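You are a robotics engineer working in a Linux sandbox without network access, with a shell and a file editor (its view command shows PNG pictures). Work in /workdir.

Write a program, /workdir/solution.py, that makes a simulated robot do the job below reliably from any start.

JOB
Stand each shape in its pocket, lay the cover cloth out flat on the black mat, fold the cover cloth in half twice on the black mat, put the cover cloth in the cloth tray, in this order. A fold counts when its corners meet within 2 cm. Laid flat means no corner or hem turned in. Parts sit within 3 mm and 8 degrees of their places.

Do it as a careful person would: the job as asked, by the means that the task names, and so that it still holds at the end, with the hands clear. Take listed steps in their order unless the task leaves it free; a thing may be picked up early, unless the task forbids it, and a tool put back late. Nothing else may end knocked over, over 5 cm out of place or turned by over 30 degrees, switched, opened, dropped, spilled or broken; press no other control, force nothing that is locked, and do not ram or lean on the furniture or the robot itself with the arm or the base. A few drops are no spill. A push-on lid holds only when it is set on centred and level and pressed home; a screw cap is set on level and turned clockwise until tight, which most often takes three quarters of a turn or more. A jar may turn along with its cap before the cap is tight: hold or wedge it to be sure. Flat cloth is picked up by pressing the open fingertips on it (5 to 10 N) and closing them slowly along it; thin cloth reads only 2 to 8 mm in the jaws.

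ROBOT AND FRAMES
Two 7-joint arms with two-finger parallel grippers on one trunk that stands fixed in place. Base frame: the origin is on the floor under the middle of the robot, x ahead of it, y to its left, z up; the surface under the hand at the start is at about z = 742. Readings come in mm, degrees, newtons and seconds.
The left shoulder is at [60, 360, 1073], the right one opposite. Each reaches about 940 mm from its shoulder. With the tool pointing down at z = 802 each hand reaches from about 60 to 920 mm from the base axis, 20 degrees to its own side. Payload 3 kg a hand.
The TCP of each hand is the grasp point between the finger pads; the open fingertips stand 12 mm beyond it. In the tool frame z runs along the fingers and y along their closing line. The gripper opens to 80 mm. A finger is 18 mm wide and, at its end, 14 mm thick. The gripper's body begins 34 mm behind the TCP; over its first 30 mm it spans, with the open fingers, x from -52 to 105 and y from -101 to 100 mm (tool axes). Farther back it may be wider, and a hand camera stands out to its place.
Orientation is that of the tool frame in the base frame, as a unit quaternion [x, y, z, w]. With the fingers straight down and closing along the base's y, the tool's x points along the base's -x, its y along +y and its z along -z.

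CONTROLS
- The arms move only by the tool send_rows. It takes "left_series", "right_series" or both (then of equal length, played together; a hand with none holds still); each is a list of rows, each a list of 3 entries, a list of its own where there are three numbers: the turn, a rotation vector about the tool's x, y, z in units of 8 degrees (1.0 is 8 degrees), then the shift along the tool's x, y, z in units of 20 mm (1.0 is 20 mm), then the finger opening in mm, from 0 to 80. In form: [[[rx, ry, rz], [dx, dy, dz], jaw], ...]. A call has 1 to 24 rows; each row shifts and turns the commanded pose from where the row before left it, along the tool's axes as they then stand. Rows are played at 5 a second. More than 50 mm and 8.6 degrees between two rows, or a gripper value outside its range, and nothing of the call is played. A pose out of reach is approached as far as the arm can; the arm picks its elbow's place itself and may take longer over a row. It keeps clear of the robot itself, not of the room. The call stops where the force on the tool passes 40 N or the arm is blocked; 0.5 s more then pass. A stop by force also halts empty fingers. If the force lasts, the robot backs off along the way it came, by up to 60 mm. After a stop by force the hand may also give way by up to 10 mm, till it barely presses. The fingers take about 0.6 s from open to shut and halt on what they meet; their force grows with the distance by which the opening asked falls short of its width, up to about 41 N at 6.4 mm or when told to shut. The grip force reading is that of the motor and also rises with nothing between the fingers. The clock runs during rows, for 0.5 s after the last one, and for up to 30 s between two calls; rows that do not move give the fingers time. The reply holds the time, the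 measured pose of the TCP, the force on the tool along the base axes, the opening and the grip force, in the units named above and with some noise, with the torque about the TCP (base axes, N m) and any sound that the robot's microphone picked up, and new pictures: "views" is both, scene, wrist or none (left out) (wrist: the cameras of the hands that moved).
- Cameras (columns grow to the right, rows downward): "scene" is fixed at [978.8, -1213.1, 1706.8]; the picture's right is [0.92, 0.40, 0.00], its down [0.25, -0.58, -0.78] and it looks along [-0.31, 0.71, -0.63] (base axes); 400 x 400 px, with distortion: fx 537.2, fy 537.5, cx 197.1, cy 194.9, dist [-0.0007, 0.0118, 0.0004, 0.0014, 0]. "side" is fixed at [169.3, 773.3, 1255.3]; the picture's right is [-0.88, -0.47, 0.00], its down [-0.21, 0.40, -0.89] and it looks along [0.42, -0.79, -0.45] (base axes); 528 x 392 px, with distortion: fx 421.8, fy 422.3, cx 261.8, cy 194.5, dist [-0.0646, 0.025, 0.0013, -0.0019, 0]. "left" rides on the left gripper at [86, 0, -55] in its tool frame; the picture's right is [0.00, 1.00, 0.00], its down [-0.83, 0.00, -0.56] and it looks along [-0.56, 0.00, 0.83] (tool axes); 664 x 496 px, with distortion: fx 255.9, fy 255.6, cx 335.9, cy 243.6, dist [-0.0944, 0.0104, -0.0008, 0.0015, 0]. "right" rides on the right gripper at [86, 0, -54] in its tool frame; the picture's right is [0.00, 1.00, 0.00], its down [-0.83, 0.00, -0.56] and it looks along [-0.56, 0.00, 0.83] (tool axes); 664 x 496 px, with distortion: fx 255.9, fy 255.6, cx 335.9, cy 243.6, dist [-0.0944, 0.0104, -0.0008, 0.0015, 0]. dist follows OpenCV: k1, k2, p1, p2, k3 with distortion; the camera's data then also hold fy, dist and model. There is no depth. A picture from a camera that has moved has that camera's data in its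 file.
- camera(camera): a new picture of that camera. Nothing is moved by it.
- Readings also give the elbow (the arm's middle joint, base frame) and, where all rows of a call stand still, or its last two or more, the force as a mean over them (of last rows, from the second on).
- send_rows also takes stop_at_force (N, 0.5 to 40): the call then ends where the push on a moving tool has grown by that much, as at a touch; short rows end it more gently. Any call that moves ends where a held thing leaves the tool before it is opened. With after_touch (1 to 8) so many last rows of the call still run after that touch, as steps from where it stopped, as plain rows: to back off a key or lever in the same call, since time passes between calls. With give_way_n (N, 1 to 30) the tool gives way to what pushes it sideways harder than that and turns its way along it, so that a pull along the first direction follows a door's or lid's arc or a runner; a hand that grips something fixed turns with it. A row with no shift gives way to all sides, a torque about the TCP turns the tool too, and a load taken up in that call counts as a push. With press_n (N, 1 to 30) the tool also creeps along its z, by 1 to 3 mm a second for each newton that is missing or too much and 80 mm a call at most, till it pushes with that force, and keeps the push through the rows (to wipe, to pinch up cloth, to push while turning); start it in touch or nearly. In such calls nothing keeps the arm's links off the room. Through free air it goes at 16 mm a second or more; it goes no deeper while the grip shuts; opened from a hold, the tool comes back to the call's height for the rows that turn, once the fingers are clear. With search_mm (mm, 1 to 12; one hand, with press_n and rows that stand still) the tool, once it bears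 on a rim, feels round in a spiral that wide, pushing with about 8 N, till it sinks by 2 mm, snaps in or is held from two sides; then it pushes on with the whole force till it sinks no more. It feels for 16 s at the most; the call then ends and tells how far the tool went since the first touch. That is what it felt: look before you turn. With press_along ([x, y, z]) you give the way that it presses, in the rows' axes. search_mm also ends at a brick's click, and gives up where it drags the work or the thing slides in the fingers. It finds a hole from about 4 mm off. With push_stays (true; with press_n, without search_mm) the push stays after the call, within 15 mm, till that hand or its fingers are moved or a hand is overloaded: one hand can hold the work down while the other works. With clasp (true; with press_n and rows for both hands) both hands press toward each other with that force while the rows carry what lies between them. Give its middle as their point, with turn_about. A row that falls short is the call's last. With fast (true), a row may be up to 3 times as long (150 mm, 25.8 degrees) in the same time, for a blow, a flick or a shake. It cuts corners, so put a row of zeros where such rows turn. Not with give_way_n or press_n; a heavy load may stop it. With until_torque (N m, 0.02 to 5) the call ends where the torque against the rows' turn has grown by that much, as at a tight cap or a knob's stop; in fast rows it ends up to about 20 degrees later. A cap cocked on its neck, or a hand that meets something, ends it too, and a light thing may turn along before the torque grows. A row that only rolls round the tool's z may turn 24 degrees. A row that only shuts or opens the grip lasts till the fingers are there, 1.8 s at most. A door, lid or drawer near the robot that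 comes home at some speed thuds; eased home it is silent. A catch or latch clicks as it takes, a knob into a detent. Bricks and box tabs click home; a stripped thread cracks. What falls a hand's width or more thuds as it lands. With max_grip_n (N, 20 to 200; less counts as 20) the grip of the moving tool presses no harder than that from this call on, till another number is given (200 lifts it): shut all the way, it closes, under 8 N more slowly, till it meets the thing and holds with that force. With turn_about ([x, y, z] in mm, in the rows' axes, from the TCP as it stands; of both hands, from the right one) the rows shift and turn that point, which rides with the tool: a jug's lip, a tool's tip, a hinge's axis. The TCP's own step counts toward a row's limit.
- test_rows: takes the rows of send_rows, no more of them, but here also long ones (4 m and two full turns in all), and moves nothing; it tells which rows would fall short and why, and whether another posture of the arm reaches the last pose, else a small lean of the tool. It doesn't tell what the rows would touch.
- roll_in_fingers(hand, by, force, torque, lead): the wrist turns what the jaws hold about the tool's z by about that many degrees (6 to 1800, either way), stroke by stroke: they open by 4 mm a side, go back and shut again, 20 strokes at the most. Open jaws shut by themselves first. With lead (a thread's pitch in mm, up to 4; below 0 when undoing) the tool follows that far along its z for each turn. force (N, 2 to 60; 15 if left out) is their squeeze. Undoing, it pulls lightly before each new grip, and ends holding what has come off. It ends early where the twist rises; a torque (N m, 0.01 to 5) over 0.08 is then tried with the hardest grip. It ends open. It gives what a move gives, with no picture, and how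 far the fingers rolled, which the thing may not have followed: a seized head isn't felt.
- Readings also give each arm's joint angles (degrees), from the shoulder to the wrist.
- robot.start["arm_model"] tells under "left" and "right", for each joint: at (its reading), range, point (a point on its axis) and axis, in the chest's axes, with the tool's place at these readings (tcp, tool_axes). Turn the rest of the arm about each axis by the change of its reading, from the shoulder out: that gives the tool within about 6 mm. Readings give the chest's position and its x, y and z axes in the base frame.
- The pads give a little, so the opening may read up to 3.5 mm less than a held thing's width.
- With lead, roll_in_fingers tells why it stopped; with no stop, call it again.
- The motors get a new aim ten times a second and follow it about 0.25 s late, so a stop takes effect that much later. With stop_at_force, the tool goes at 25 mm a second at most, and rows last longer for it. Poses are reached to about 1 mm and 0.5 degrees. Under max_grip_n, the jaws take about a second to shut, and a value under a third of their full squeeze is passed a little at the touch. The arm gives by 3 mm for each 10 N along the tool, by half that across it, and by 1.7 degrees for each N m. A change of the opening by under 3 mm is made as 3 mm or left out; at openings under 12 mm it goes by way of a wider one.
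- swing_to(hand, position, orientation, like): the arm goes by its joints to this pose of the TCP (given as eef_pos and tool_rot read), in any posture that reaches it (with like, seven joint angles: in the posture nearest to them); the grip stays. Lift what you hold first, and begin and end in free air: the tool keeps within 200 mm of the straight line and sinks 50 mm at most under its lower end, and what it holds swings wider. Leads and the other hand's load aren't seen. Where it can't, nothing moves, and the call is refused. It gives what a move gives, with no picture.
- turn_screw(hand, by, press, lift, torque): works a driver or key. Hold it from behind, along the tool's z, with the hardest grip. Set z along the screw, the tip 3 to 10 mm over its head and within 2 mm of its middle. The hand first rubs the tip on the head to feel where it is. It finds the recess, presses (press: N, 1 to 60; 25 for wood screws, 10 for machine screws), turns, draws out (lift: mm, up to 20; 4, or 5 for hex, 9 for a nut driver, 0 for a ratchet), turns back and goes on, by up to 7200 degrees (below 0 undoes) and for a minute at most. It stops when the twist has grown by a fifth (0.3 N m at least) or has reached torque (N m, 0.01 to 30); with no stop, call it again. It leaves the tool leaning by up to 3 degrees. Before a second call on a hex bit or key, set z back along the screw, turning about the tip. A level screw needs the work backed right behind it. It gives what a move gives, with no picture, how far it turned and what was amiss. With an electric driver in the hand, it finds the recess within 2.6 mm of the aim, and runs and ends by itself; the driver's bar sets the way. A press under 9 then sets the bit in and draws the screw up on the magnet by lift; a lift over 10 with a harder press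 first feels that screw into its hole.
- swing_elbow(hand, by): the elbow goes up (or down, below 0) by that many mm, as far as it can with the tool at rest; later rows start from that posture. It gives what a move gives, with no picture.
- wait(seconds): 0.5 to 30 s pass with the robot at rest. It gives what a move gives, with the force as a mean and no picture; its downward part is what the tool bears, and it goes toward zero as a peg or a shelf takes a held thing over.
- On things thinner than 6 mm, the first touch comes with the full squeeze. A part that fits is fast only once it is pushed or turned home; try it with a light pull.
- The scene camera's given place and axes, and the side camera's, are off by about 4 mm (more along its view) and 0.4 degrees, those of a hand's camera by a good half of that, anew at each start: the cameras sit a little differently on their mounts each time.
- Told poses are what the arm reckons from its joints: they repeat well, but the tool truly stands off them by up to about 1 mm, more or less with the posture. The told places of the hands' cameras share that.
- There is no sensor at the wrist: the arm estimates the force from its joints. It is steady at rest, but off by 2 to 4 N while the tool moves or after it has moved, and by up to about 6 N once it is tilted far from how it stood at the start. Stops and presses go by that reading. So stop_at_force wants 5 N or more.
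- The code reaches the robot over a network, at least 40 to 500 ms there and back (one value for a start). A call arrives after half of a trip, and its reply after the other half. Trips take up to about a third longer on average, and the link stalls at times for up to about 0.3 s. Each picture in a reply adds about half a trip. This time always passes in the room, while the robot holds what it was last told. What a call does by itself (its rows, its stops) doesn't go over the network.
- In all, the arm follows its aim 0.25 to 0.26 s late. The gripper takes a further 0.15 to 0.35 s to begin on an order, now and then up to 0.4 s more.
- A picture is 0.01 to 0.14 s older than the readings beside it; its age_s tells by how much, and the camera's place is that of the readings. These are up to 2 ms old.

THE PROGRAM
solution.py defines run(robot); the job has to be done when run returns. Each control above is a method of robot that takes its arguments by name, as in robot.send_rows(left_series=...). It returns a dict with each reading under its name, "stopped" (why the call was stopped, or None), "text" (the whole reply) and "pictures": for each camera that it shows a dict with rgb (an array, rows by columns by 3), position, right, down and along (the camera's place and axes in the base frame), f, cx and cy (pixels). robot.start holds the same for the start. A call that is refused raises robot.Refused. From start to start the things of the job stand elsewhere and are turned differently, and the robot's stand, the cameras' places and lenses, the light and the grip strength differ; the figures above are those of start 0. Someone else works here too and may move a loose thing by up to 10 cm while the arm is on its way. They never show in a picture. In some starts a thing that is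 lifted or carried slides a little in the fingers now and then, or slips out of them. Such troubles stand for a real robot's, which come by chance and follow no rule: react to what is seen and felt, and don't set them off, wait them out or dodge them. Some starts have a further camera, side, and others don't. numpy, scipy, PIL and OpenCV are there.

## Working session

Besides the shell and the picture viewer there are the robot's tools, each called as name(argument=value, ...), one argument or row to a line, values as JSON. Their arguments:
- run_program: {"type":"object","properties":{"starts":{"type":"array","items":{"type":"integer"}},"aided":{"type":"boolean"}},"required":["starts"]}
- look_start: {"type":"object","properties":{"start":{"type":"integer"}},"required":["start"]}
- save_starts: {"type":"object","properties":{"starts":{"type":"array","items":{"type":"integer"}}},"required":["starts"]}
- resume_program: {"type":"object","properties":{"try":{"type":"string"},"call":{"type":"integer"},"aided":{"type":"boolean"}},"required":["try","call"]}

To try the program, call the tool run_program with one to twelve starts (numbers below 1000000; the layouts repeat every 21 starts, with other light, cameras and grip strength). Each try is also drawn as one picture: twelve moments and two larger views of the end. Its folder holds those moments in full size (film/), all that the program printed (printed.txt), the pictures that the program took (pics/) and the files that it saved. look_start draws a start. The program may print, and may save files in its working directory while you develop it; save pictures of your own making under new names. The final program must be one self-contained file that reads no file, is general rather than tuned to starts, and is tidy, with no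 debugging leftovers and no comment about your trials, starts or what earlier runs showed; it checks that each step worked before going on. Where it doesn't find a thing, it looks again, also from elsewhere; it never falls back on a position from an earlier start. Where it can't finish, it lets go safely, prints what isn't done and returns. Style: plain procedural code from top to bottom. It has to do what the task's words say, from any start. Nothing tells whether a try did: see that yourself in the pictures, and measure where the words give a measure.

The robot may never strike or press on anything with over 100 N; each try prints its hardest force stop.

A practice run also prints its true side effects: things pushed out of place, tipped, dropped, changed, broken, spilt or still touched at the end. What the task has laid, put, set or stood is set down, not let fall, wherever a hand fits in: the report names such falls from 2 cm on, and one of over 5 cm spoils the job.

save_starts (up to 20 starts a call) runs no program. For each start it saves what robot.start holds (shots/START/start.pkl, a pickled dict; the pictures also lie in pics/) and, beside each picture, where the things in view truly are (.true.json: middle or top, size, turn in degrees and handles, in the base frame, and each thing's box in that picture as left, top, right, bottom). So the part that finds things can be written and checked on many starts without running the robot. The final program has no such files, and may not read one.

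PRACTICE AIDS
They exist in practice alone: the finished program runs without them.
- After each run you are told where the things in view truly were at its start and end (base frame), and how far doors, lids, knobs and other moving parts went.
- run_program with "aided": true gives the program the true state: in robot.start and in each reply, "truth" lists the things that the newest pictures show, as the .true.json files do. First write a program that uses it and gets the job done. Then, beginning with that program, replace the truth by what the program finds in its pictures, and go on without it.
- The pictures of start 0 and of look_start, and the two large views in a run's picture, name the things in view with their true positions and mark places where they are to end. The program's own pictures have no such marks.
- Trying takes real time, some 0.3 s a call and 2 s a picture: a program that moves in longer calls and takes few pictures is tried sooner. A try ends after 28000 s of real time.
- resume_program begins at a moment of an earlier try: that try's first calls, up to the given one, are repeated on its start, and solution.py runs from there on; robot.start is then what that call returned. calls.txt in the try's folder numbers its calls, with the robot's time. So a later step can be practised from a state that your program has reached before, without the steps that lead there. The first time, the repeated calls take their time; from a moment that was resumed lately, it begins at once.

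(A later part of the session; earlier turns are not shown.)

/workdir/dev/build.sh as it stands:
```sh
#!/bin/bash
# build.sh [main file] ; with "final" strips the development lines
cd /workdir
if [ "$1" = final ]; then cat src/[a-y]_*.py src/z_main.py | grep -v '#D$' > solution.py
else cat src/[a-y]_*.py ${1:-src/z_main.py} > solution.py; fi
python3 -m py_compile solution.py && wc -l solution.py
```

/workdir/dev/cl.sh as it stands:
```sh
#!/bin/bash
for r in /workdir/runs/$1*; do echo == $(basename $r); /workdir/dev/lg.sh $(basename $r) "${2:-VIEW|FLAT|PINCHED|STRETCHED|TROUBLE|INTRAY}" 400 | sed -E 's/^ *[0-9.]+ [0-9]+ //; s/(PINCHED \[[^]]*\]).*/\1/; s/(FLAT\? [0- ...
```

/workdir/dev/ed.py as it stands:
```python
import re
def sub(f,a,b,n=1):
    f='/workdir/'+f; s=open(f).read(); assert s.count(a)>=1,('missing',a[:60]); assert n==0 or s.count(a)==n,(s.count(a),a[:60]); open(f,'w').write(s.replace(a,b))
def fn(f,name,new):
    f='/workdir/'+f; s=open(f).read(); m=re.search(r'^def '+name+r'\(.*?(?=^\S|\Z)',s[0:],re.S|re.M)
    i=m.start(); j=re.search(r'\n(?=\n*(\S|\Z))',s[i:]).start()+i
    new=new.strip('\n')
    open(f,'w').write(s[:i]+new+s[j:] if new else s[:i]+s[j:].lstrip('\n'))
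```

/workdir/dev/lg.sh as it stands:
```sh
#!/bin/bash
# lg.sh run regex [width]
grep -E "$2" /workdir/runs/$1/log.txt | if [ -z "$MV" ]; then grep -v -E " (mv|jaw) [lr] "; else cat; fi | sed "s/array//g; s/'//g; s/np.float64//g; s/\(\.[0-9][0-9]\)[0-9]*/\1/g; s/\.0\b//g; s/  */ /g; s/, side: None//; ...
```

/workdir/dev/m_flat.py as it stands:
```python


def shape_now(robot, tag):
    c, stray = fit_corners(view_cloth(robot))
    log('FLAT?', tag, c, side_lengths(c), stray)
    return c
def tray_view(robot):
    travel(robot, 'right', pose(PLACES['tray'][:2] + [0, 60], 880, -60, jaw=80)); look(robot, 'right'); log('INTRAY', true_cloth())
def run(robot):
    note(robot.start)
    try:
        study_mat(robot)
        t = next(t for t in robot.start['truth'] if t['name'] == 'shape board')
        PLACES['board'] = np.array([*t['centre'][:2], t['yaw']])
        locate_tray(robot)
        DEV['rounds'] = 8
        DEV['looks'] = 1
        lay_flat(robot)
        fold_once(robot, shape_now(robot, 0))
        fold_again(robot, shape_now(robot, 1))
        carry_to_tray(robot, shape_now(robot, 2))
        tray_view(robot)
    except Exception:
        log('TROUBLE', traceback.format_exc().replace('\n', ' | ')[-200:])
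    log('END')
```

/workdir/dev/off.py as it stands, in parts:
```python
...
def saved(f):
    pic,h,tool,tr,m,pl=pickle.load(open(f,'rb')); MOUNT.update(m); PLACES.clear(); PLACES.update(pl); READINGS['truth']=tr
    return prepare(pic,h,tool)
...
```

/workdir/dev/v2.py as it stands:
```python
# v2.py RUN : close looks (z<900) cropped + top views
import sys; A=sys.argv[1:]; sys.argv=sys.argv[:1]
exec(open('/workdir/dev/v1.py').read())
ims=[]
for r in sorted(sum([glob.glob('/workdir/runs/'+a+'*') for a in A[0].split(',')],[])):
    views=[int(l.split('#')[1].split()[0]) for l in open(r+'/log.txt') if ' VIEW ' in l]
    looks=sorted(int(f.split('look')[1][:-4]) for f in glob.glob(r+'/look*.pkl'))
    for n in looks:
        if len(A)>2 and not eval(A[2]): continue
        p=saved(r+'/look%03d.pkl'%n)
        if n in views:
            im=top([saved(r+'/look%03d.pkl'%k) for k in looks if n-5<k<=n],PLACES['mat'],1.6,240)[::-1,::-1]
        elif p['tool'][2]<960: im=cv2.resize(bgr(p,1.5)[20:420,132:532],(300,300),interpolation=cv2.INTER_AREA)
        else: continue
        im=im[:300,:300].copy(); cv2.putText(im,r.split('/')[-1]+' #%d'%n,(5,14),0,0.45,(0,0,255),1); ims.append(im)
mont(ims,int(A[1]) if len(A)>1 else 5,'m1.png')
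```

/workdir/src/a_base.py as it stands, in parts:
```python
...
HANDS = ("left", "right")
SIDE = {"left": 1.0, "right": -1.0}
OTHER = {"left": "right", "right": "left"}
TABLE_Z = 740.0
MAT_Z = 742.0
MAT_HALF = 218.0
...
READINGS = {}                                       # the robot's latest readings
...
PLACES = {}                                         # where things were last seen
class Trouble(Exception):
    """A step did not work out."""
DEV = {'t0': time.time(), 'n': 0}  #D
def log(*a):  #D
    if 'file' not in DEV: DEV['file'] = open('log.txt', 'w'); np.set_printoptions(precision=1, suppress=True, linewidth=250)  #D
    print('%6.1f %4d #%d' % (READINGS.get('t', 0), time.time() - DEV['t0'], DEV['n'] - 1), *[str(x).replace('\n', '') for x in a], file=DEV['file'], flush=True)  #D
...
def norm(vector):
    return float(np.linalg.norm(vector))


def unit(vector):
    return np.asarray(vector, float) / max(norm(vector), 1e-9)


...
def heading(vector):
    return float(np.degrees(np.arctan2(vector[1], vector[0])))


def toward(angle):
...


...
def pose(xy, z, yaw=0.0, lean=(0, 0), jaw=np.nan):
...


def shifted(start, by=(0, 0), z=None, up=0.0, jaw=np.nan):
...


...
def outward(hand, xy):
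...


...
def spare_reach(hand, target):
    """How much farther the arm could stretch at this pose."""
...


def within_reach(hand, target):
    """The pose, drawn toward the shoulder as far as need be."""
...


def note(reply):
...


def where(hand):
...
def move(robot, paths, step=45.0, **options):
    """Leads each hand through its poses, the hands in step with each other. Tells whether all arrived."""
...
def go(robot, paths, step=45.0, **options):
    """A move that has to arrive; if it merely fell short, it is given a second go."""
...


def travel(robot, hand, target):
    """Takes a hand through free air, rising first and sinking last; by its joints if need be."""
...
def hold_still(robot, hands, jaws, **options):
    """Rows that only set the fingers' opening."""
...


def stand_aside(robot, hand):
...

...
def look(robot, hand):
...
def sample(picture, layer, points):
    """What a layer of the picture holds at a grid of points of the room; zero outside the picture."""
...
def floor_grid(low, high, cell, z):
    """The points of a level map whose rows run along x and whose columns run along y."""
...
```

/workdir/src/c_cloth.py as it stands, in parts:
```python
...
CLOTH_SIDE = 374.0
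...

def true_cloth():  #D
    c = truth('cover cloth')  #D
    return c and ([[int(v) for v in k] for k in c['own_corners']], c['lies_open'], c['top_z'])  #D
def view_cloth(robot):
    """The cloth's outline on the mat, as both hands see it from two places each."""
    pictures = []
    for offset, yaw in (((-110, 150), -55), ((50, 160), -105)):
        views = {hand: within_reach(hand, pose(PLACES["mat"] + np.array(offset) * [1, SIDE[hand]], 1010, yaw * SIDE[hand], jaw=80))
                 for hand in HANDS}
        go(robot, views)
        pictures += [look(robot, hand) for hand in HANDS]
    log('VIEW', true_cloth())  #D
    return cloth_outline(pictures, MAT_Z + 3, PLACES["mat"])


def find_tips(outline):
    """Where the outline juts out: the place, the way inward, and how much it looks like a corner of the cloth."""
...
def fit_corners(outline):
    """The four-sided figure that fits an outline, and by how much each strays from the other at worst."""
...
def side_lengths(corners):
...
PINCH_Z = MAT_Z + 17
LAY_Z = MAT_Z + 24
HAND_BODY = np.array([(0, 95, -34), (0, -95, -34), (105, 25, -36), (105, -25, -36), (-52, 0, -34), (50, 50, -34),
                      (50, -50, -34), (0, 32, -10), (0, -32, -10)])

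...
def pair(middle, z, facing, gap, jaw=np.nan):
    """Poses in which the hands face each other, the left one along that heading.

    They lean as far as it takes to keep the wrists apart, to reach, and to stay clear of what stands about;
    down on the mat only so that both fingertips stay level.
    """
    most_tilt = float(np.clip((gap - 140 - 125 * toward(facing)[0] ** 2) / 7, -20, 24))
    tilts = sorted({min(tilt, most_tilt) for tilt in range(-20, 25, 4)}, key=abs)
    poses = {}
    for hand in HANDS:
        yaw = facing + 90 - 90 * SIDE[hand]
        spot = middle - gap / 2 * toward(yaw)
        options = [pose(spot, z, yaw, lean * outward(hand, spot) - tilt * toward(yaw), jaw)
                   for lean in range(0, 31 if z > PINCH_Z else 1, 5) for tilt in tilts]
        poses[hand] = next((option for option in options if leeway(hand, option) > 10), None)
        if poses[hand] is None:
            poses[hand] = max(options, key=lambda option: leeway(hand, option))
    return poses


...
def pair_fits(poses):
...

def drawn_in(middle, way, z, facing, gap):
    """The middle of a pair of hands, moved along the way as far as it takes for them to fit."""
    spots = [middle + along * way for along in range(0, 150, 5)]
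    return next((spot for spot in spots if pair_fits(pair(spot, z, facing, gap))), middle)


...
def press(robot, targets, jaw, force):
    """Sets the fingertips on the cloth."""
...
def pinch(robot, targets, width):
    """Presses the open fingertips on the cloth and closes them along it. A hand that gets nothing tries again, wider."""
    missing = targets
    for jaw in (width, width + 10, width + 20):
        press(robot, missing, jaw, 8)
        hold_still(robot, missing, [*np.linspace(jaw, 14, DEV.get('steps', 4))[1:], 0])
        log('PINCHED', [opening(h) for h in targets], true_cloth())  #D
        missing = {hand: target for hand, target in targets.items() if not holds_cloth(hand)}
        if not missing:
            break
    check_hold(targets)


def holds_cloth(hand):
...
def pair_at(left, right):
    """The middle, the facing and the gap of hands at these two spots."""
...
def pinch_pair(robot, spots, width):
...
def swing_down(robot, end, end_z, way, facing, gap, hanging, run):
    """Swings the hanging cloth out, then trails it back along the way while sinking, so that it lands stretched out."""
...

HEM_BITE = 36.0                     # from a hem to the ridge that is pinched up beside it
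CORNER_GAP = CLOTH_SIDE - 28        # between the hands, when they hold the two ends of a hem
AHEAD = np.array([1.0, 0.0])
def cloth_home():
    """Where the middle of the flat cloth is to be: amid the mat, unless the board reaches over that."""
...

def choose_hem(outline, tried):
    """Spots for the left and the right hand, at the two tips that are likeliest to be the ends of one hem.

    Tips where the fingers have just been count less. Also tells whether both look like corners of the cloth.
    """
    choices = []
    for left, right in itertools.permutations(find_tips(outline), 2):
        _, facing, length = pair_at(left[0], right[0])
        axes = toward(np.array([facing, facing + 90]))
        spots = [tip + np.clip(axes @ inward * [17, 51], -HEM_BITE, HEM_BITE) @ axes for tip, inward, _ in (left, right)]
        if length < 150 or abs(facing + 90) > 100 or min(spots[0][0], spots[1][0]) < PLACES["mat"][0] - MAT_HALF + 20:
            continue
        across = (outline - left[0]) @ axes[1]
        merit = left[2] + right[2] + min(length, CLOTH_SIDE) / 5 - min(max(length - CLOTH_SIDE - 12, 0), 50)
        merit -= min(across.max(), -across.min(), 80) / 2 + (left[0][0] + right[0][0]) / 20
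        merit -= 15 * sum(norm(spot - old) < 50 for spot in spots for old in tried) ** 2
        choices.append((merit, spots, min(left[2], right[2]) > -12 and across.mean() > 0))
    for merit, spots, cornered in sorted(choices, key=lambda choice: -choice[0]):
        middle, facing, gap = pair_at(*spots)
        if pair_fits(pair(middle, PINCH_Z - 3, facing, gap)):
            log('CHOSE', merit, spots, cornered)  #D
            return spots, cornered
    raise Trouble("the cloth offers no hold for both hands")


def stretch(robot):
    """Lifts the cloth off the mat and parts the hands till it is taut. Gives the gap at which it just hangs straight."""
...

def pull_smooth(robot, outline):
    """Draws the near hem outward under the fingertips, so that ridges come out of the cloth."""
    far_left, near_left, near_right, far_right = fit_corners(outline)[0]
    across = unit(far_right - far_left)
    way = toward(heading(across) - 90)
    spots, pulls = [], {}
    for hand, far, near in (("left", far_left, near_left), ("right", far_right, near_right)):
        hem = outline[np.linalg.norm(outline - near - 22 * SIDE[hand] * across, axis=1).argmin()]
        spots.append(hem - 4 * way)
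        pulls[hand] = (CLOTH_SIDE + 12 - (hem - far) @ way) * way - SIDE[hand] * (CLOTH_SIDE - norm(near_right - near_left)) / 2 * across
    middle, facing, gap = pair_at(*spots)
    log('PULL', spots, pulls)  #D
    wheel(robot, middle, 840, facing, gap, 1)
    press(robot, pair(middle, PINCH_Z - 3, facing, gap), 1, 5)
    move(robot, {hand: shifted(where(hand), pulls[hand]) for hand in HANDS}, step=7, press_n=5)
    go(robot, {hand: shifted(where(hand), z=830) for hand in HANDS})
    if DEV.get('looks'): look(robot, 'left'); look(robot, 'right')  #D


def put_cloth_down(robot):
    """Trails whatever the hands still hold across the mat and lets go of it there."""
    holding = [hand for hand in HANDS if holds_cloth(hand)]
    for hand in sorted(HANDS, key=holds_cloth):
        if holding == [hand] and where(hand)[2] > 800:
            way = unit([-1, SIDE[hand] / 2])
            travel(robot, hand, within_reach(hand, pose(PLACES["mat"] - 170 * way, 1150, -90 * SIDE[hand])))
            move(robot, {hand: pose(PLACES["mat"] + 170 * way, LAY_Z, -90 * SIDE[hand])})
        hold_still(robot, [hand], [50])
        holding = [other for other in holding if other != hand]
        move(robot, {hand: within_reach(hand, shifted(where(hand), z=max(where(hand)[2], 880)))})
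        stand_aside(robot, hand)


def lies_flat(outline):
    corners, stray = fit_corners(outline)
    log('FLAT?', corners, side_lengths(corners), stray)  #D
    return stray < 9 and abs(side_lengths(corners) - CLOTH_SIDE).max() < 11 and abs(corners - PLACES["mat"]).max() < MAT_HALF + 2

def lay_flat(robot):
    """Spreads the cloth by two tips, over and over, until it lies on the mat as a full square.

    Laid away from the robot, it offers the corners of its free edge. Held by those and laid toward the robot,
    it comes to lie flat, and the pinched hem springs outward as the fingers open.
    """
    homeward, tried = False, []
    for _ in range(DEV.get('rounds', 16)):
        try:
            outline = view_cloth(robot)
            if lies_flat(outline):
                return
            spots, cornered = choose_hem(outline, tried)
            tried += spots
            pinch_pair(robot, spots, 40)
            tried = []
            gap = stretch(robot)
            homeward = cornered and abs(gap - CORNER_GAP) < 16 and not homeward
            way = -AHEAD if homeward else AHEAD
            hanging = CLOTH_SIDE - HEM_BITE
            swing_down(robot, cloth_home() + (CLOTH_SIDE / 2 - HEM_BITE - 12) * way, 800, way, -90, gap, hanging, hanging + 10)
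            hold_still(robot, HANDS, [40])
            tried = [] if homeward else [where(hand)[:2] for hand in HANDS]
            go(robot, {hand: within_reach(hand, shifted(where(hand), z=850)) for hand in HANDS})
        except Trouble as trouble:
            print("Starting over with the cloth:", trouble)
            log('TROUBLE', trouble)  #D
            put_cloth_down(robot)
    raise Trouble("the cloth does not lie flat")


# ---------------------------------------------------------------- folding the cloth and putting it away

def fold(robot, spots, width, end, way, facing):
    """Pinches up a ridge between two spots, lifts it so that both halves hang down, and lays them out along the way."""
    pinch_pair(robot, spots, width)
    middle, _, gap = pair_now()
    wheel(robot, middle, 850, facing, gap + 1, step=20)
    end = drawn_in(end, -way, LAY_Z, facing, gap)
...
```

View /workdir/out/m1.png

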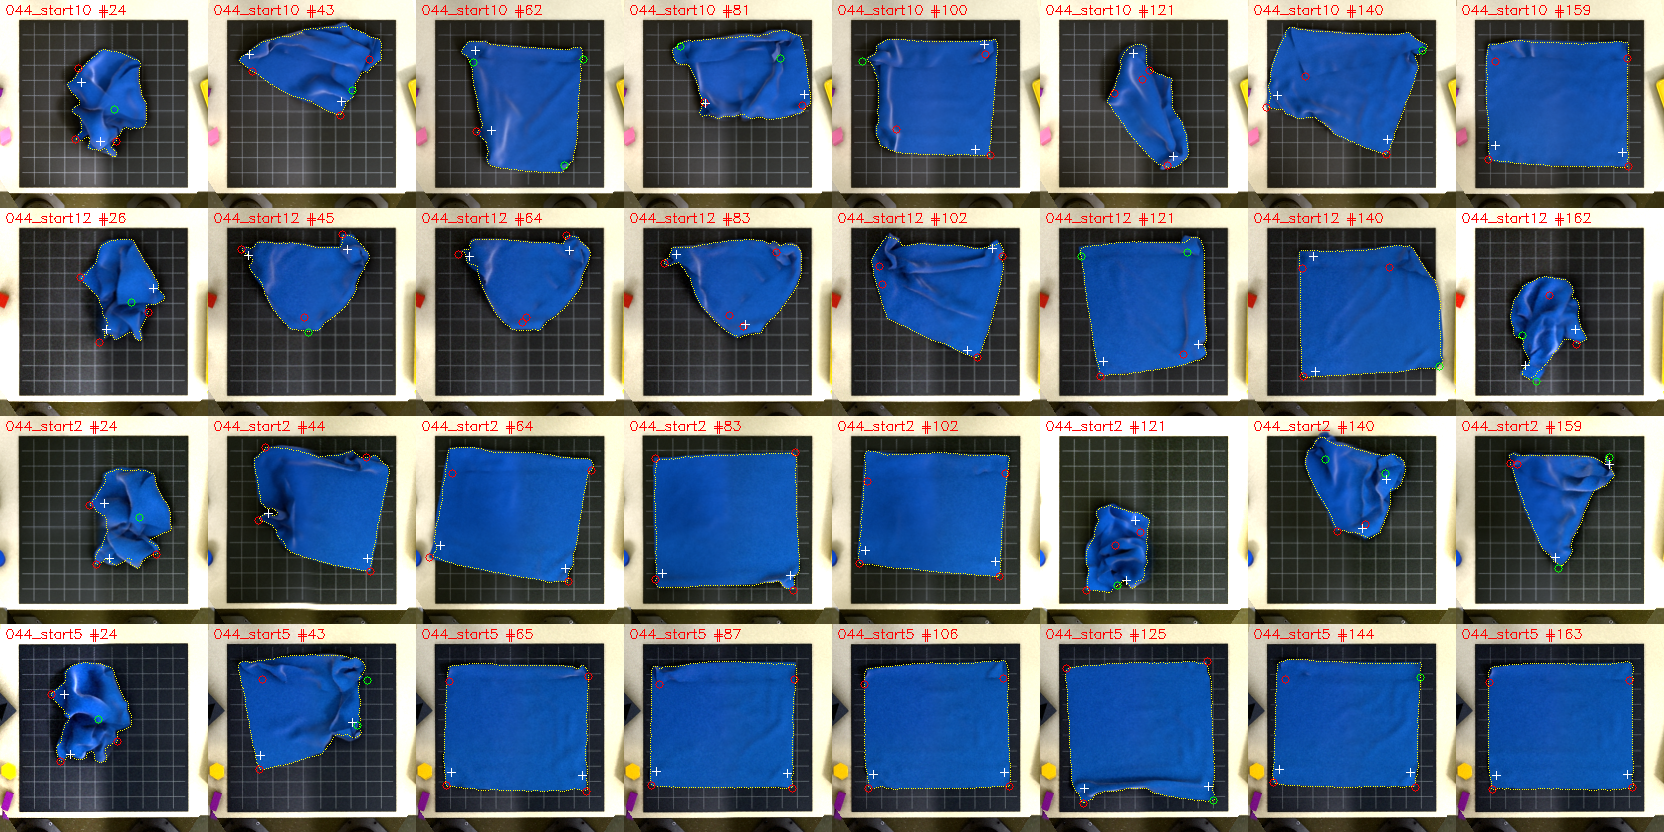

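```bash
cd /workdir && tail -22 runs/037_start12/solution.py; dev/cl.sh 037 "VIEW|FLAT|PINCHED|DOWN|STRETCHED"; python3 dev/v2.py 037 5 "n>6"; for r in 044_start2 044_start10; do grep -E "#10[5-7] " runs/$r/log.txt | cut -c1-420 | tail -5; done
```

```text
    for h in HANDS:
        if opening(h) < 12: ASKED_JAW[h] = 0
def shape_now(robot, tag):
    c, stray = fit_corners(view_cloth(robot)); log('FLAT?', tag, c, side_lengths(c), stray); return c
def near_spots(c, side, depth):
    u = unit(c[2] - c[1]); n = np.array([-u[1], u[0]])
    return c[1] + side * u + depth * n, c[2] - side * u + depth * n
def run(robot):
    resume(robot)
    for depth, back, z in ((36, 20, 782), (36, 30, 790)):
        pinch_pair(robot, near_spots(shape_now(robot, 0), 12, depth), 44)
        gap = stretch(robot, (0, 0))
        globals()['LAY_Z'] = z
        swing_down(robot, cloth_home() - (187 - depth + 12) * AHEAD, -AHEAD, -90, gap, 374 - depth, 384)
        look(robot, 'right')
        move(robot, {hand: shifted(where(hand), back * AHEAD, z=760) for hand in HANDS}, step=10)
        look(robot, 'right'); log('DOWN', true_cloth())
        hold_still(robot, HANDS, [30, 70])
        look(robot, 'right'); log('DOWN', true_cloth())
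        go(robot, {hand: shifted(where(hand), z=880) for hand in HANDS})
    c = shape_now(robot, 0)
    travel(robot, 'right', pose(c[3] + [0, -10], 790, 90, (0, 10), 80)); look(robot, 'right')
== 037_start12
#6 VIEW ([[484,-272,743 793,-249,756 784,104,746 477,87,743]],0.9,757) FLAT? 0 [344.6 365.5 334.4 374. ] 17.83 P [2.3,2.3] gap 350.00 #22 DOWN ([[473,-256,743 772,-261,748 790,109,743 474,111,743]],0.86,762) #24 DOWN ([[448,-256,744 772,-261,748 790,109,743 475,110,746]],0.87,763)
#31 VIEW ([[446,-255,744 772,-261,748 790,109,743 475,110,746]],0.87,763) FLAT? 0 [322.7 365.3 333.3 376.6] 7.78 P [3,3.4] gap 346.30 #47 DOWN ([[485,-258,743 757,-223,749 726,146,743 483,111,744]],0.72,770) #49 DOWN ([[449,-253,743 757,-223,749 728,144,743 466,109,743]],0.76,773)
#56 VIEW ([[427,-247,744 757,-223,749 728,144,743 466,109,743]],0.77,773) FLAT? 0 [247.5 373.6 337.8 374.7] 15.52 
 197.2  646 #106 PINCHED [2.4, 5.5] ([[762, 10, 744], [581, 29, 742], [554, -336, 742], [790, -352, 744]], 0.74, 759.0)
 198.5  653 #107    stopped: stopped in row 4 (right hand): the held thing left the tool; the commanded pose is now the measured one
 198.5  653 #107   mv l [603, 13, 880, -95, 0, 0, 0] err [ -1.6   1.3 -40.4   0.2   0.2   0.2] F [-1.5, -0.9, -0.9] w 2.2 4.3 q [70, 44, -42, 104, 38, 48, -86] stopped in row 4 (right hand): the held thing left the tool; the commanded pose is now the measured one 
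 198.5  653 #107   mv r [573, -323, 880, 85, 0, 0, 0] err [ -1.2  -0.7 -38.3  -0.5  -0.2   0. ] F [-0.1, 0.3, -0.2] w 0.0 27.3 q [-65, 44, 67, 130, -60, 48, -41] stopped in row 4 (right hand): the held thing left the tool; the commanded pose is now the measured one 
 198.5  653 #107 TROUBLE a hand did not get to its place
 209.7  698 #106   mv l [579, 67, 1130, -90, 0, 0, 0] err [-116.9 -231.2 -247.3   83.2   -0.2    0. ] F [-0.8, 1.3, -1.4] w 2.1 24.5 q [104, 57, -64, 98, 57, 65, 15]  t: 209.7left_eef_pos: [462.4, -164.2, 882.7]left_tool_rot: [0.059, 0.998, 0.0, -0.002]left_wrist_force: [-0.8, 1.3, -1.4]left_wrist_torque: [-0.08, -0.04, -0.02]left_grip_width: 2.1left_grip_for
 209.7  698 #106   mv r [579, -207, 1130, 90, 0, 0, 0] err [ 145.9    4.6 -234.7   78.    -0.2    0.1] F [-0.5, 0.4, -3.6] w 3.0 3.2 q [12, 35, 1, 95, -1, 50, -154]  t: 209.7left_eef_pos: [462.4, -164.2, 882.7]left_tool_rot: [0.059, 0.998, 0.0, -0.002]left_wrist_force: [-0.8, 1.3, -1.4]left_wrist_torque: [-0.08, -0.04, -0.02]left_grip_width: 2.1left_grip_for
 210.5  701 #107   mv l [579, 67, 1130, -90, 0, 0, 0] err [-113.4 -225.2 -240.4   81.2   -0.2    0. ] F [-1.0, 1.7, -1.1] w 2.1 23.9 q [104, 56, -65, 98, 56, 65, 12]  t: 210.5left_eef_pos: [465.9, -158.2, 889.6]left_tool_rot: [0.077, 0.997, 0.0, -0.002]left_wrist_force: [-1.0, 1.7, -1.1]left_wrist_torque: [-0.14, -0.02, 0.09]left_grip_width: 2.1left_grip_forc
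 210.5  701 #107   mv r [579, -207, 1130, 90, 0, 0, 0] err [ 133.     4.3 -213.6   71.2   -0.2    0.2] F [1.0, 1.5, -1.8] w 2.8 2.7 q [13, 31, 0, 98, 0, 51, -148]  t: 210.5left_eef_pos: [465.9, -158.2, 889.6]left_tool_rot: [0.077, 0.997, 0.0, -0.002]left_wrist_force: [-1.0, 1.7, -1.1]left_wrist_torque: [-0.14, -0.02, 0.09]left_grip_width: 2.1left_grip_forc
 210.5  701 #107 TROUBLE a hand did not get to its place
```

View /workdir/out/m1.png

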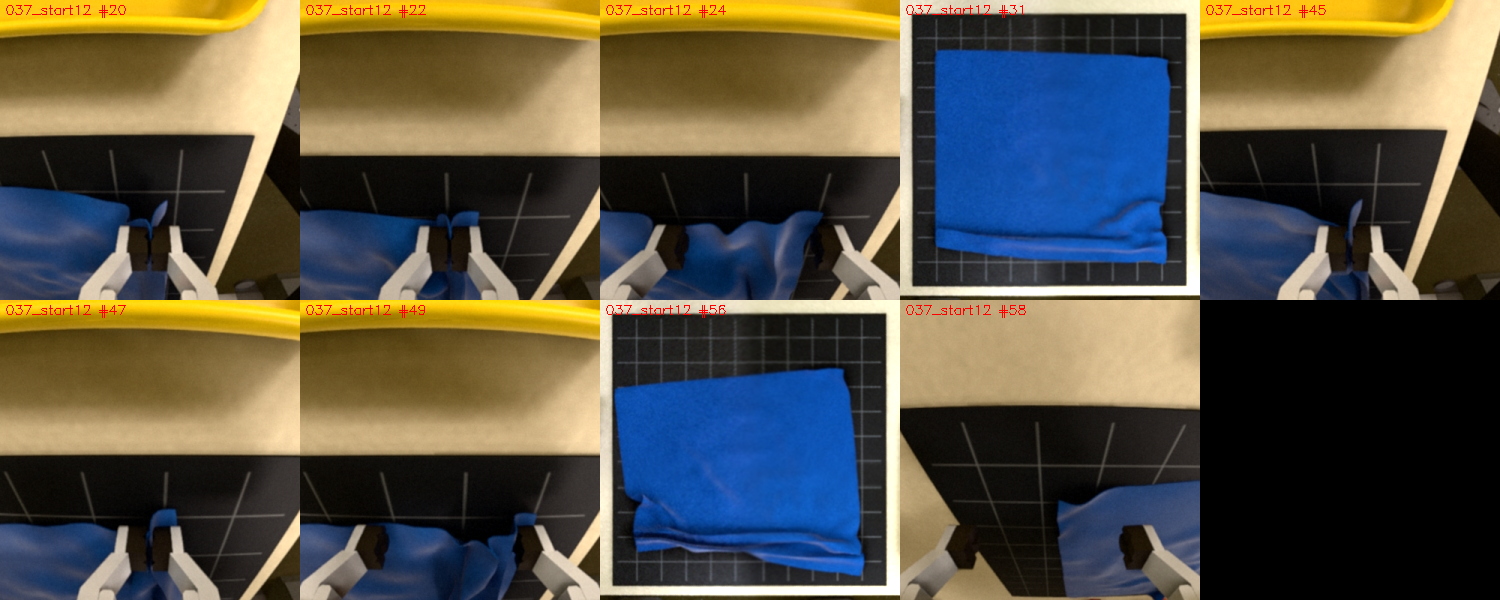

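```bash
cd /workdir; python3 -c "import mujoco" 2>&1 | tail -1; for r in 044_start2 044_start10 044_start5; do echo $r; grep -E "mv l .* 1010, -105" runs/$r/log.txt | sed -E 's/.* (#[0-9]+) .* q (\[[^]]*\]).*/\1 \2/' | tr '\n' ' '; echo; done; grep -E "#10[1-6] .* mv [lr]" runs/044_start10/log.txt | sed -E 's/.* (#[0-9]+) +mv (. \[[^]]*\]).* q (\[[^]]*\]).*/\1 \2 \3/' | head -8;  grep -E "#10[2-7] .* mv [lr]" runs/044_start2/log.txt | sed -E 's/.* (#[0-9]+) +mv (. \[[^]]*\]).* q (\[[^]]*\]).*/\1 \2 \3/' | head -8
```

```text
044_start2
#22 [10, 48, 32, 62, -24, 77, -66] #42 [51, 48, -37, 63, 27, 76, -87] #62 [50, 48, -36, 63, 26, 76, -87] #81 [53, 50, -42, 62, 32, 78, -90] #100 [52, 50, -41, 61, 31, 78, -89] #119 [54, 50, -43, 63, 32, 77, -89] #138 [53, 50, -41, 62, 30, 78, -88] #157 [35, 44, -10, 63, 7, 74, -79] 
044_start10
#22 [-7, 21, 36, 104, -14, 60, -70] #41 [-3, 19, 31, 105, -12, 58, -72] #60 [0, 20, 28, 104, -11, 59, -73] #79 [4, 18, 23, 105, -8, 58, -74] #98 [9, 18, 18, 104, -6, 59, -76] #119 [78, 31, -61, 103, 30, 64, -99] #138 [75, 28, -56, 104, 26, 62, -96] #157 [73, 28, -55, 104, 26, 62, -96] 
044_start5
#22 [-4, 30, 34, 92, -18, 64, -71] #41 [0, 28, 29, 92, -15, 64, -73] #63 [4, 27, 23, 92, -12, 63, -75] #85 [6, 27, 21, 92, -11, 63, -75] #104 [8, 26, 19, 93, -10, 63, -76] #123 [11, 26, 15, 93, -8, 62, -77] #142 [12, 26, 13, 93, -6, 62, -78] #161 [13, 26, 12, 92, -7, 62, -78] 
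#101 l [460, -173, 880, -5, 0, 0, 40] [104, 59, -65, 96, 58, 65, 17]
#101 r [733, -196, 880, 175, 0, 0, 40] [12, 38, 2, 93, -2, 50, -160]
#102 l [460, -173, 759, -5, 0, 0, 40] [98, 68, -55, 93, 66, 57, 15]
#102 r [733, -196, 759, 175, 0, 0, 40] [13, 51, 1, 90, -1, 40, -161]
#105 l [461, -174, 880, -5, 0, 0, 0] [103, 58, -64, 96, 58, 65, 17]
#105 r [734, -196, 880, 175, 0, 0, 0] [12, 38, 2, 92, -2, 50, -161]
#106 l [579, 67, 1130, -90, 0, 0, 0] [104, 57, -64, 98, 57, 65, 15]
#106 r [579, -207, 1130, 90, 0, 0, 0] [12, 35, 1, 95, -1, 50, -154]
#103 l [602, 13, 880, -95, 0, 0, 40] [72, 40, -44, 104, 35, 50, -84]
#103 r [572, -324, 880, 85, 0, 0, 40] [-69, 42, 73, 130, -56, 52, -44]
#104 l [602, 13, 759, -95, 0, 0, 40] [66, 53, -36, 101, 44, 42, -88]
#104 r [572, -324, 759, 85, 0, 0, 40] [-56, 53, 55, 126, -71, 43, -35]
#107 l [603, 13, 880, -95, 0, 0, 0] [70, 44, -42, 104, 38, 48, -86]
#107 r [573, -323, 880, 85, 0, 0, 0] [-65, 44, 67, 130, -60, 48, -41]
```

```bash
cd /workdir && cat > /tmp/a.py <<'EOF'
import glob,re
out=[]
for r in sorted(glob.glob('/workdir/runs/039*')+glob.glob('/workdir/runs/044*')):
    L=open(r+'/log.txt').read().split('\n')
    for i,l in enumerate(L):
        if 'STRETCHED' in l:
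            for h in 'lr':
                s=[re.findall(r' w ([\d.]+) (-?[\d.]+)',x)[0] for x in L[i-11:i+9] if (' mv '+h in x or ' jaw '+h in x) and re.search(r' w [\d.]+ ',x)]
                s=[a for a in s if float(a[0])<12]
                out.append((float(s[1][0]),' '.join('%s/%.0f'%(a,float(b)) for a,b in (s[0],s[1],s[-1]))))
out.sort(); print(' | '.join(o[1] for o in out[::2]))
EOF
python3 /tmp/a.py; grep -E "black mat|== start" out/summ.txt | paste - - | head -21 | sed -E 's/== start ([0-9]+).*black mat \[([0-9]+).0, (-?[0-9]+).*/\1:\2,\3/' | tr '\n' ' '
```

```text
1.3/35 1.3/35 1.3/35 | 1.5/28 1.5/29 1.5/29 | 1.6/24 1.6/24 1.6/24 | 1.6/41 1.6/41 1.6/40 | 3.7/5 1.6/24 1.6/24 | 1.8/24 1.8/24 1.8/24 | 1.8/35 1.8/35 1.8/35 | 1.8/36 1.8/35 1.8/35 | 1.8/41 1.8/41 1.8/41 | 1.8/41 1.8/41 2.0/41 | 1.8/44 1.8/44 1.8/44 | 1.8/44 1.8/44 1.8/44 | 3.9/5 1.8/24 1.8/24 | 1.9/28 1.9/29 1.9/29 | 6.1/13 1.9/29 1.9/29 | 2.0/41 2.0/41 2.0/41 | 2.0/41 2.0/41 2.0/41 | 2.4/4 2.0/34 2.0/35 | 4.0/7 2.0/35 2.0/35 | 2.1/24 2.1/24 2.1/24 | 2.1/33 2.1/33 2.1/33 | 3.5/6 2.1/3 2.3/3 | 2.2/14 2.2/14 2.2/14 | 2.2/35 2.2/35 2.2/35 | 2.2/35 2.2/35 2.2/36 | 2.2/41 2.2/41 2.2/41 | 2.2/8 2.2/7 2.2/7 | 2.3/11 2.3/12 2.3/12 | 2.3/29 2.3/29 2.3/29 | 2.7/4 2.3/4 0.0/23 | 3.0/4 2.3/3 2.3/3 | 3.8/29 2.3/29 2.7/29 | 4.6/4 2.3/29 2.3/29 | 6.4/7 2.3/24 2.3/24 | 7.2/26 2.3/11 1.9/10 | 2.4/5 2.4/5 2.4/5 | 2.7/29 2.7/29 2.7/29 | 4.6/5 2.7/30 2.7/30 | 4.2/33 2.8/33 2.8/33 | 3.3/7 2.9/6 2.4/4 | 3.0/29 3.0/29 3.0/29 | 3.5/5 3.0/4 2.8/4 | 3.5/4 3.3/4 2.2/35 | 4.1/5 3.7/4 2.3/24 | 3.8/8 3.8/7 3.8/7 | 4.6/29 4.6/29 4.6/29 | 7.0/22 6.8/21 3.5/9
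0:630,-170 1:680,-170 2:680,-170 3:580,-70 4:630,-70 5:630,-70 6:730,-170 7:630,-220 8:630,-120 9:680,-70 10:580,-70 11:580,-20 12:630,-70 13:580,-220 14:630,-120 15:680,-170 16:480,-70 17:630,-70 18:580,-120 19:680,-70 20:630,-70 
```

```bash
cd /workdir; cat > /tmp/p.py <<'EOF'
exec(open('/workdir/dev/ed.py').read())
f='src/c_cloth.py'
sub(f,"def true_cloth():  #D",'''def find_table_edge(pictures):
    """The x at which the light table ends, between the mat and the robot."""
    grid = floor_grid(PLACES["mat"] - [MAT_HALF + 200, 250], PLACES["mat"] - [MAT_HALF, -250], 2.0, TABLE_Z)
    greens = [sample(picture, picture["colour"][..., 1] * picture["free"], grid) for picture in pictures]
    profile = np.median(np.max([green / max(np.percentile(green, 99), 1) for green in greens], 0), 1)
    return float(grid[np.argmax(profile > 0.75 * profile.max()), 0, 0])


def true_cloth():  #D''')
sub(f,"""    log('VIEW', true_cloth())  #D
""","""    log('VIEW', true_cloth())  #D
    if "table edge" not in PLACES:
        PLACES["table edge"] = find_table_edge(pictures)
        log('EDGE', PLACES['table edge'])  #D
""")
sub(f,"""        go(robot, views)
""","""        go(robot, views)
        for hand in HANDS:
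            if abs(READINGS[hand + "_joint angles"][0]) > 35:
                note(robot.swing_elbow(hand=hand, by=300))
                log('ELBOW', hand, READINGS[hand + "_joint angles"])  #D
""")
fn(f,'choose_hem','''
def choose_hem(outline, tried):
    """Spots for the left and the right hand, at the two tips that are likeliest to be the ends of one hem.

    Tips where the fingers have just been count less. Also tells whether the cloth lies beyond them.
    """
    choices = []
    for left, right in itertools.permutations(find_tips(outline), 2):
        _, facing, length = pair_at(left[0], right[0])
        axes = toward(np.array([facing, facing + 90]))
        spots = [tip + np.clip(axes @ inward * [15, 38], -HEM_BITE, HEM_BITE) @ axes for tip, inward, _ in (left, right)]
        if length < 150 or abs(facing + 90) > 90 or min(spots[0][0], spots[1][0]) < PLACES["table edge"] + 38:
            continue
        across = (outline - left[0]) @ axes[1]
        merit = left[2] + right[2] + min(length, CLOTH_SIDE) / 5 - min(max(length - CLOTH_SIDE - 12, 0), 50)
        merit -= min(across.max(), -across.min(), 80) / 2 + (left[0][0] + right[0][0]) / 20
        merit -= 25 * sum(norm(spot - old) < 60 for spot in spots for old in tried) ** 2
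        choices.append((merit, spots, across.mean() > 0))
    for merit, spots, beyond in sorted(choices, key=lambda choice: -choice[0]):
        middle, facing, gap = pair_at(*spots)
        if pair_fits(pair(middle, PINCH_Z - 3, facing, gap)) and arms_apart(*spots) > 105:
            log('CHOSE', merit, spots, beyond)  #D
            return spots, beyond
    raise Trouble("the cloth offers no hold for both hands")
''')
sub(f,"def drawn_in(",'''def arms_apart(left, right):
    """How far each of two spots stays to its own side of the arm that reaches for the other."""
    return min((left - right) @ toward(heading(outward(hand, spot)) + 90) for hand, spot in zip(HANDS, (left, right)))


def drawn_in(''')
sub(f,"for lean in range(0, 31 if z > PINCH_Z else 1, 5) for tilt in tilts]","for lean in leans for tilt in tilts]")
sub(f,"    poses = {}\n    for hand in HANDS:\n        yaw = facing","    leans = sorted(range(-20, 31, 5), key=abs) if z > PINCH_Z else [0]\n    poses = {}\n    for hand in HANDS:\n        yaw = facing")
fn(f,'pull_smooth','''
def draw_onto_mat(robot, corners):
    """Slides the spread cloth to its place, with the fingertips on the middle of its far hem."""
    far_left, _, _, far_right = corners
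    yaw = heading(far_left - far_right) + 90
    ends = [((far_left + far_right) / 2 + 16 * toward(yaw), yaw), (cloth_home() + (CLOTH_SIDE / 2 - 16) * AHEAD, 180)]
    for tilt in range(0, 31, 3):
        start, end = (pose(spot, PINCH_Z, way, -tilt * toward(way)) for spot, way in ends)
        if spare_reach("right", end) > 15:
            break
    stand_aside(robot, "left")
    travel(robot, "right", shifted(start, z=830, jaw=80))
    press(robot, {"right": start}, 80, 6)
    move(robot, {"right": shifted(end, z=where("right")[2])}, step=10, press_n=6)
    go(robot, {"right": shifted(where("right"), z=850)})
''')
fn(f,'put_cloth_down','''
def put_cloth_down(robot):
    """Lowers whatever the hands still hold, trailing it across the mat if it hangs from one, and lets go of it."""
    holding = [hand for hand in HANDS if holds_cloth(hand)]
    if len(holding) == 1 and where(holding[0])[2] > 900:
        hand, way = holding[0], unit([-1, SIDE[holding[0]] / 2])
        stand_aside(robot, OTHER[hand])
        travel(robot, hand, within_reach(hand, pose(PLACES["mat"] - 130 * way, 1150, -90 * SIDE[hand])))
        move(robot, {hand: pose(PLACES["mat"] + 130 * way, LOOSE_Z, -90 * SIDE[hand])})
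    elif holding:
        move(robot, {hand: shifted(where(hand), z=min(where(hand)[2], LOOSE_Z + 20)) for hand in holding})
    hold_still(robot, HANDS, [50])
    for hand in HANDS:
        move(robot, {hand: within_reach(hand, shifted(where(hand), z=max(where(hand)[2], 880)))})
    for hand in sorted(HANDS, key=lambda hand: where(hand)[0]):
        stand_aside(robot, hand)
''')
fn(f,'lay_flat','''
def lay_flat(robot):
    """Spreads the cloth by two tips, over and over, until it lies on the mat as a full square.

    Laid away from the robot, it offers the corners of its free edge. Held by those, it is laid toward the robot
    with the pinched hem over the table's edge, where that falls open, and is then drawn back onto the mat.
    """
    homeward, tried = False, []
    for _ in range(DEV.get('rounds', 16)):
        try:
            outline = view_cloth(robot)
            if lies_flat(outline):
                return
            spots, beyond = choose_hem(outline, tried)
            tried += spots
            pinch_pair(robot, spots, 40)
            tried = []
            gap = stretch(robot)
            spread = cv2.contourArea(outline.astype(np.float32)) / CLOTH_SIDE ** 2
            homeward = beyond and spread > 0.55 and abs(gap - CORNER_GAP) < 16 and not homeward
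            hanging = CLOTH_SIDE - HEM_BITE
            end = PLACES["table edge"] - 14 if homeward else PLACES["mat"][0] + 145
            swing_down(robot, np.array([end, cloth_home()[1]]), LOOSE_Z, -AHEAD if homeward else AHEAD, -90, gap, hanging, hanging + 15)
            hold_still(robot, HANDS, [40])
            tried = [where(hand)[:2] for hand in HANDS]
            go(robot, {hand: within_reach(hand, shifted(where(hand), z=850)) for hand in HANDS})
            if homeward:
                look(robot, 'left'); look(robot, 'right')  #D
                corners, stray = fit_corners(view_cloth(robot))
                log('FLAT?', corners, side_lengths(corners), stray)  #D
                if stray < 25 and side_lengths(corners)[3] > CLOTH_SIDE - 25:
                    draw_onto_mat(robot, corners)
        except Trouble as trouble:
            print("Starting over with the cloth:", trouble)
            log('TROUBLE', trouble)  #D
            put_cloth_down(robot)
    raise Trouble("the cloth does not lie flat")
''')
sub(f,'HEM_BITE = 36.0 ','HEM_BITE = 27.0 ')
sub(f,'LAY_Z = MAT_Z + 24\n','LAY_Z = MAT_Z + 24\nLOOSE_Z = MAT_Z + 45\n')
sub(f,"DEV.get('steps', 4))[1:], 0])","DEV.get('steps', 4))[1:], 0], **DEV.get('grip', {}))")
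sub('dev/m_flat.py',"DEV['rounds'] = 8","DEV['rounds'] = 6\n        if PLACES['mat'][0] > 600: DEV['grip'] = dict(max_grip_n=30)")
EOF
python3 /tmp/p.py && dev/build.sh dev/m_flat.py; cat dev/off.py | head -20; sed -i 's/if n-5<k<=n\]/if k<=n][-4:]/' dev/v1.py dev/v2.py; sed -i "s/pics=\[saved(r+'\/look%03d.pkl'%k) for k in looks if k<=n\]\[-4:\]/pics=[saved(r+'\/look%03d.pkl'%k) for k in [k for k in looks if k<=n][-4:]]/" dev/v1.py; sed -i "s/for k in looks if k<=n\]\[-4:\]/for k in [k for k in looks if k<=n][-4:]]/" dev/v2.py; cat > /tmp/a.py <<'EOF'
exec(open('/workdir/dev/off.py').read())
for r in sorted(glob.glob('/workdir/runs/039*')+glob.glob('/workdir/runs/044*')):
    views=[int(l.split('#')[1].split()[0]) for l in open(r+'/log.txt') if ' VIEW ' in l]
    looks=sorted(int(f.split('look')[1][:-4]) for f in glob.glob(r+'/look*.pkl'))
    print(r[-11:],[round(find_table_edge([saved(r+'/look%03d.pkl'%k) for k in looks if n-5<k<=n])-PLACES['mat'][0]+218) for n in views[:4]])
EOF
python3 /tmp/a.py
```

```text
1540 solution.py
import sys,json,glob,pickle,os
sys.path.insert(0,'/workdir/dev')
os.chdir('/workdir/out')
for f in sorted(glob.glob('/workdir/src/[a-y]_*.py')): exec(compile(open(f).read(),f,'exec'),globals())
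from mont import mont
np.set_printoptions(precision=1, suppress=True, linewidth=200)
VERB=[False]
def log(*a):
    if VERB[0]: print(*a)
def start(s):
    st=pickle.load(open(f'/workdir/shots/{s}/start.pkl','rb')); note(st); ASKED_JAW.clear(); PLACES.clear()
    for h in HANDS: MOUNT[h]=np.zeros(6)
    T={}
    for f in glob.glob(f'/workdir/shots/{s}/pics/*.true.json'):
        for t in json.load(open(f))['things']: T[t['name']]=t
    READINGS['truth']=list(T.values())
    return [prepare(st['pictures'][h],h,where(h)) for h in HANDS]
def saved(f):
    pic,h,tool,tr,m,pl=pickle.load(open(f,'rb')); MOUNT.update(m); PLACES.clear(); PLACES.update(pl); READINGS['truth']=tr
    return prepare(pic,h,tool)
039_start12 [-16, -16, -16, -16]
/039_start2 [-16, -16, -16, -16]
/039_start3 [-16, -16, -16, -16]
/039_start8 [-16, -16, -16, -16]
044_start10 [-16, -16, -16, -16]
044_start12 [-16, -16, -16, -16]
/044_start2 [-16, -16, -16, -16]
/044_start5 [-16, -16, -16, -16]
```

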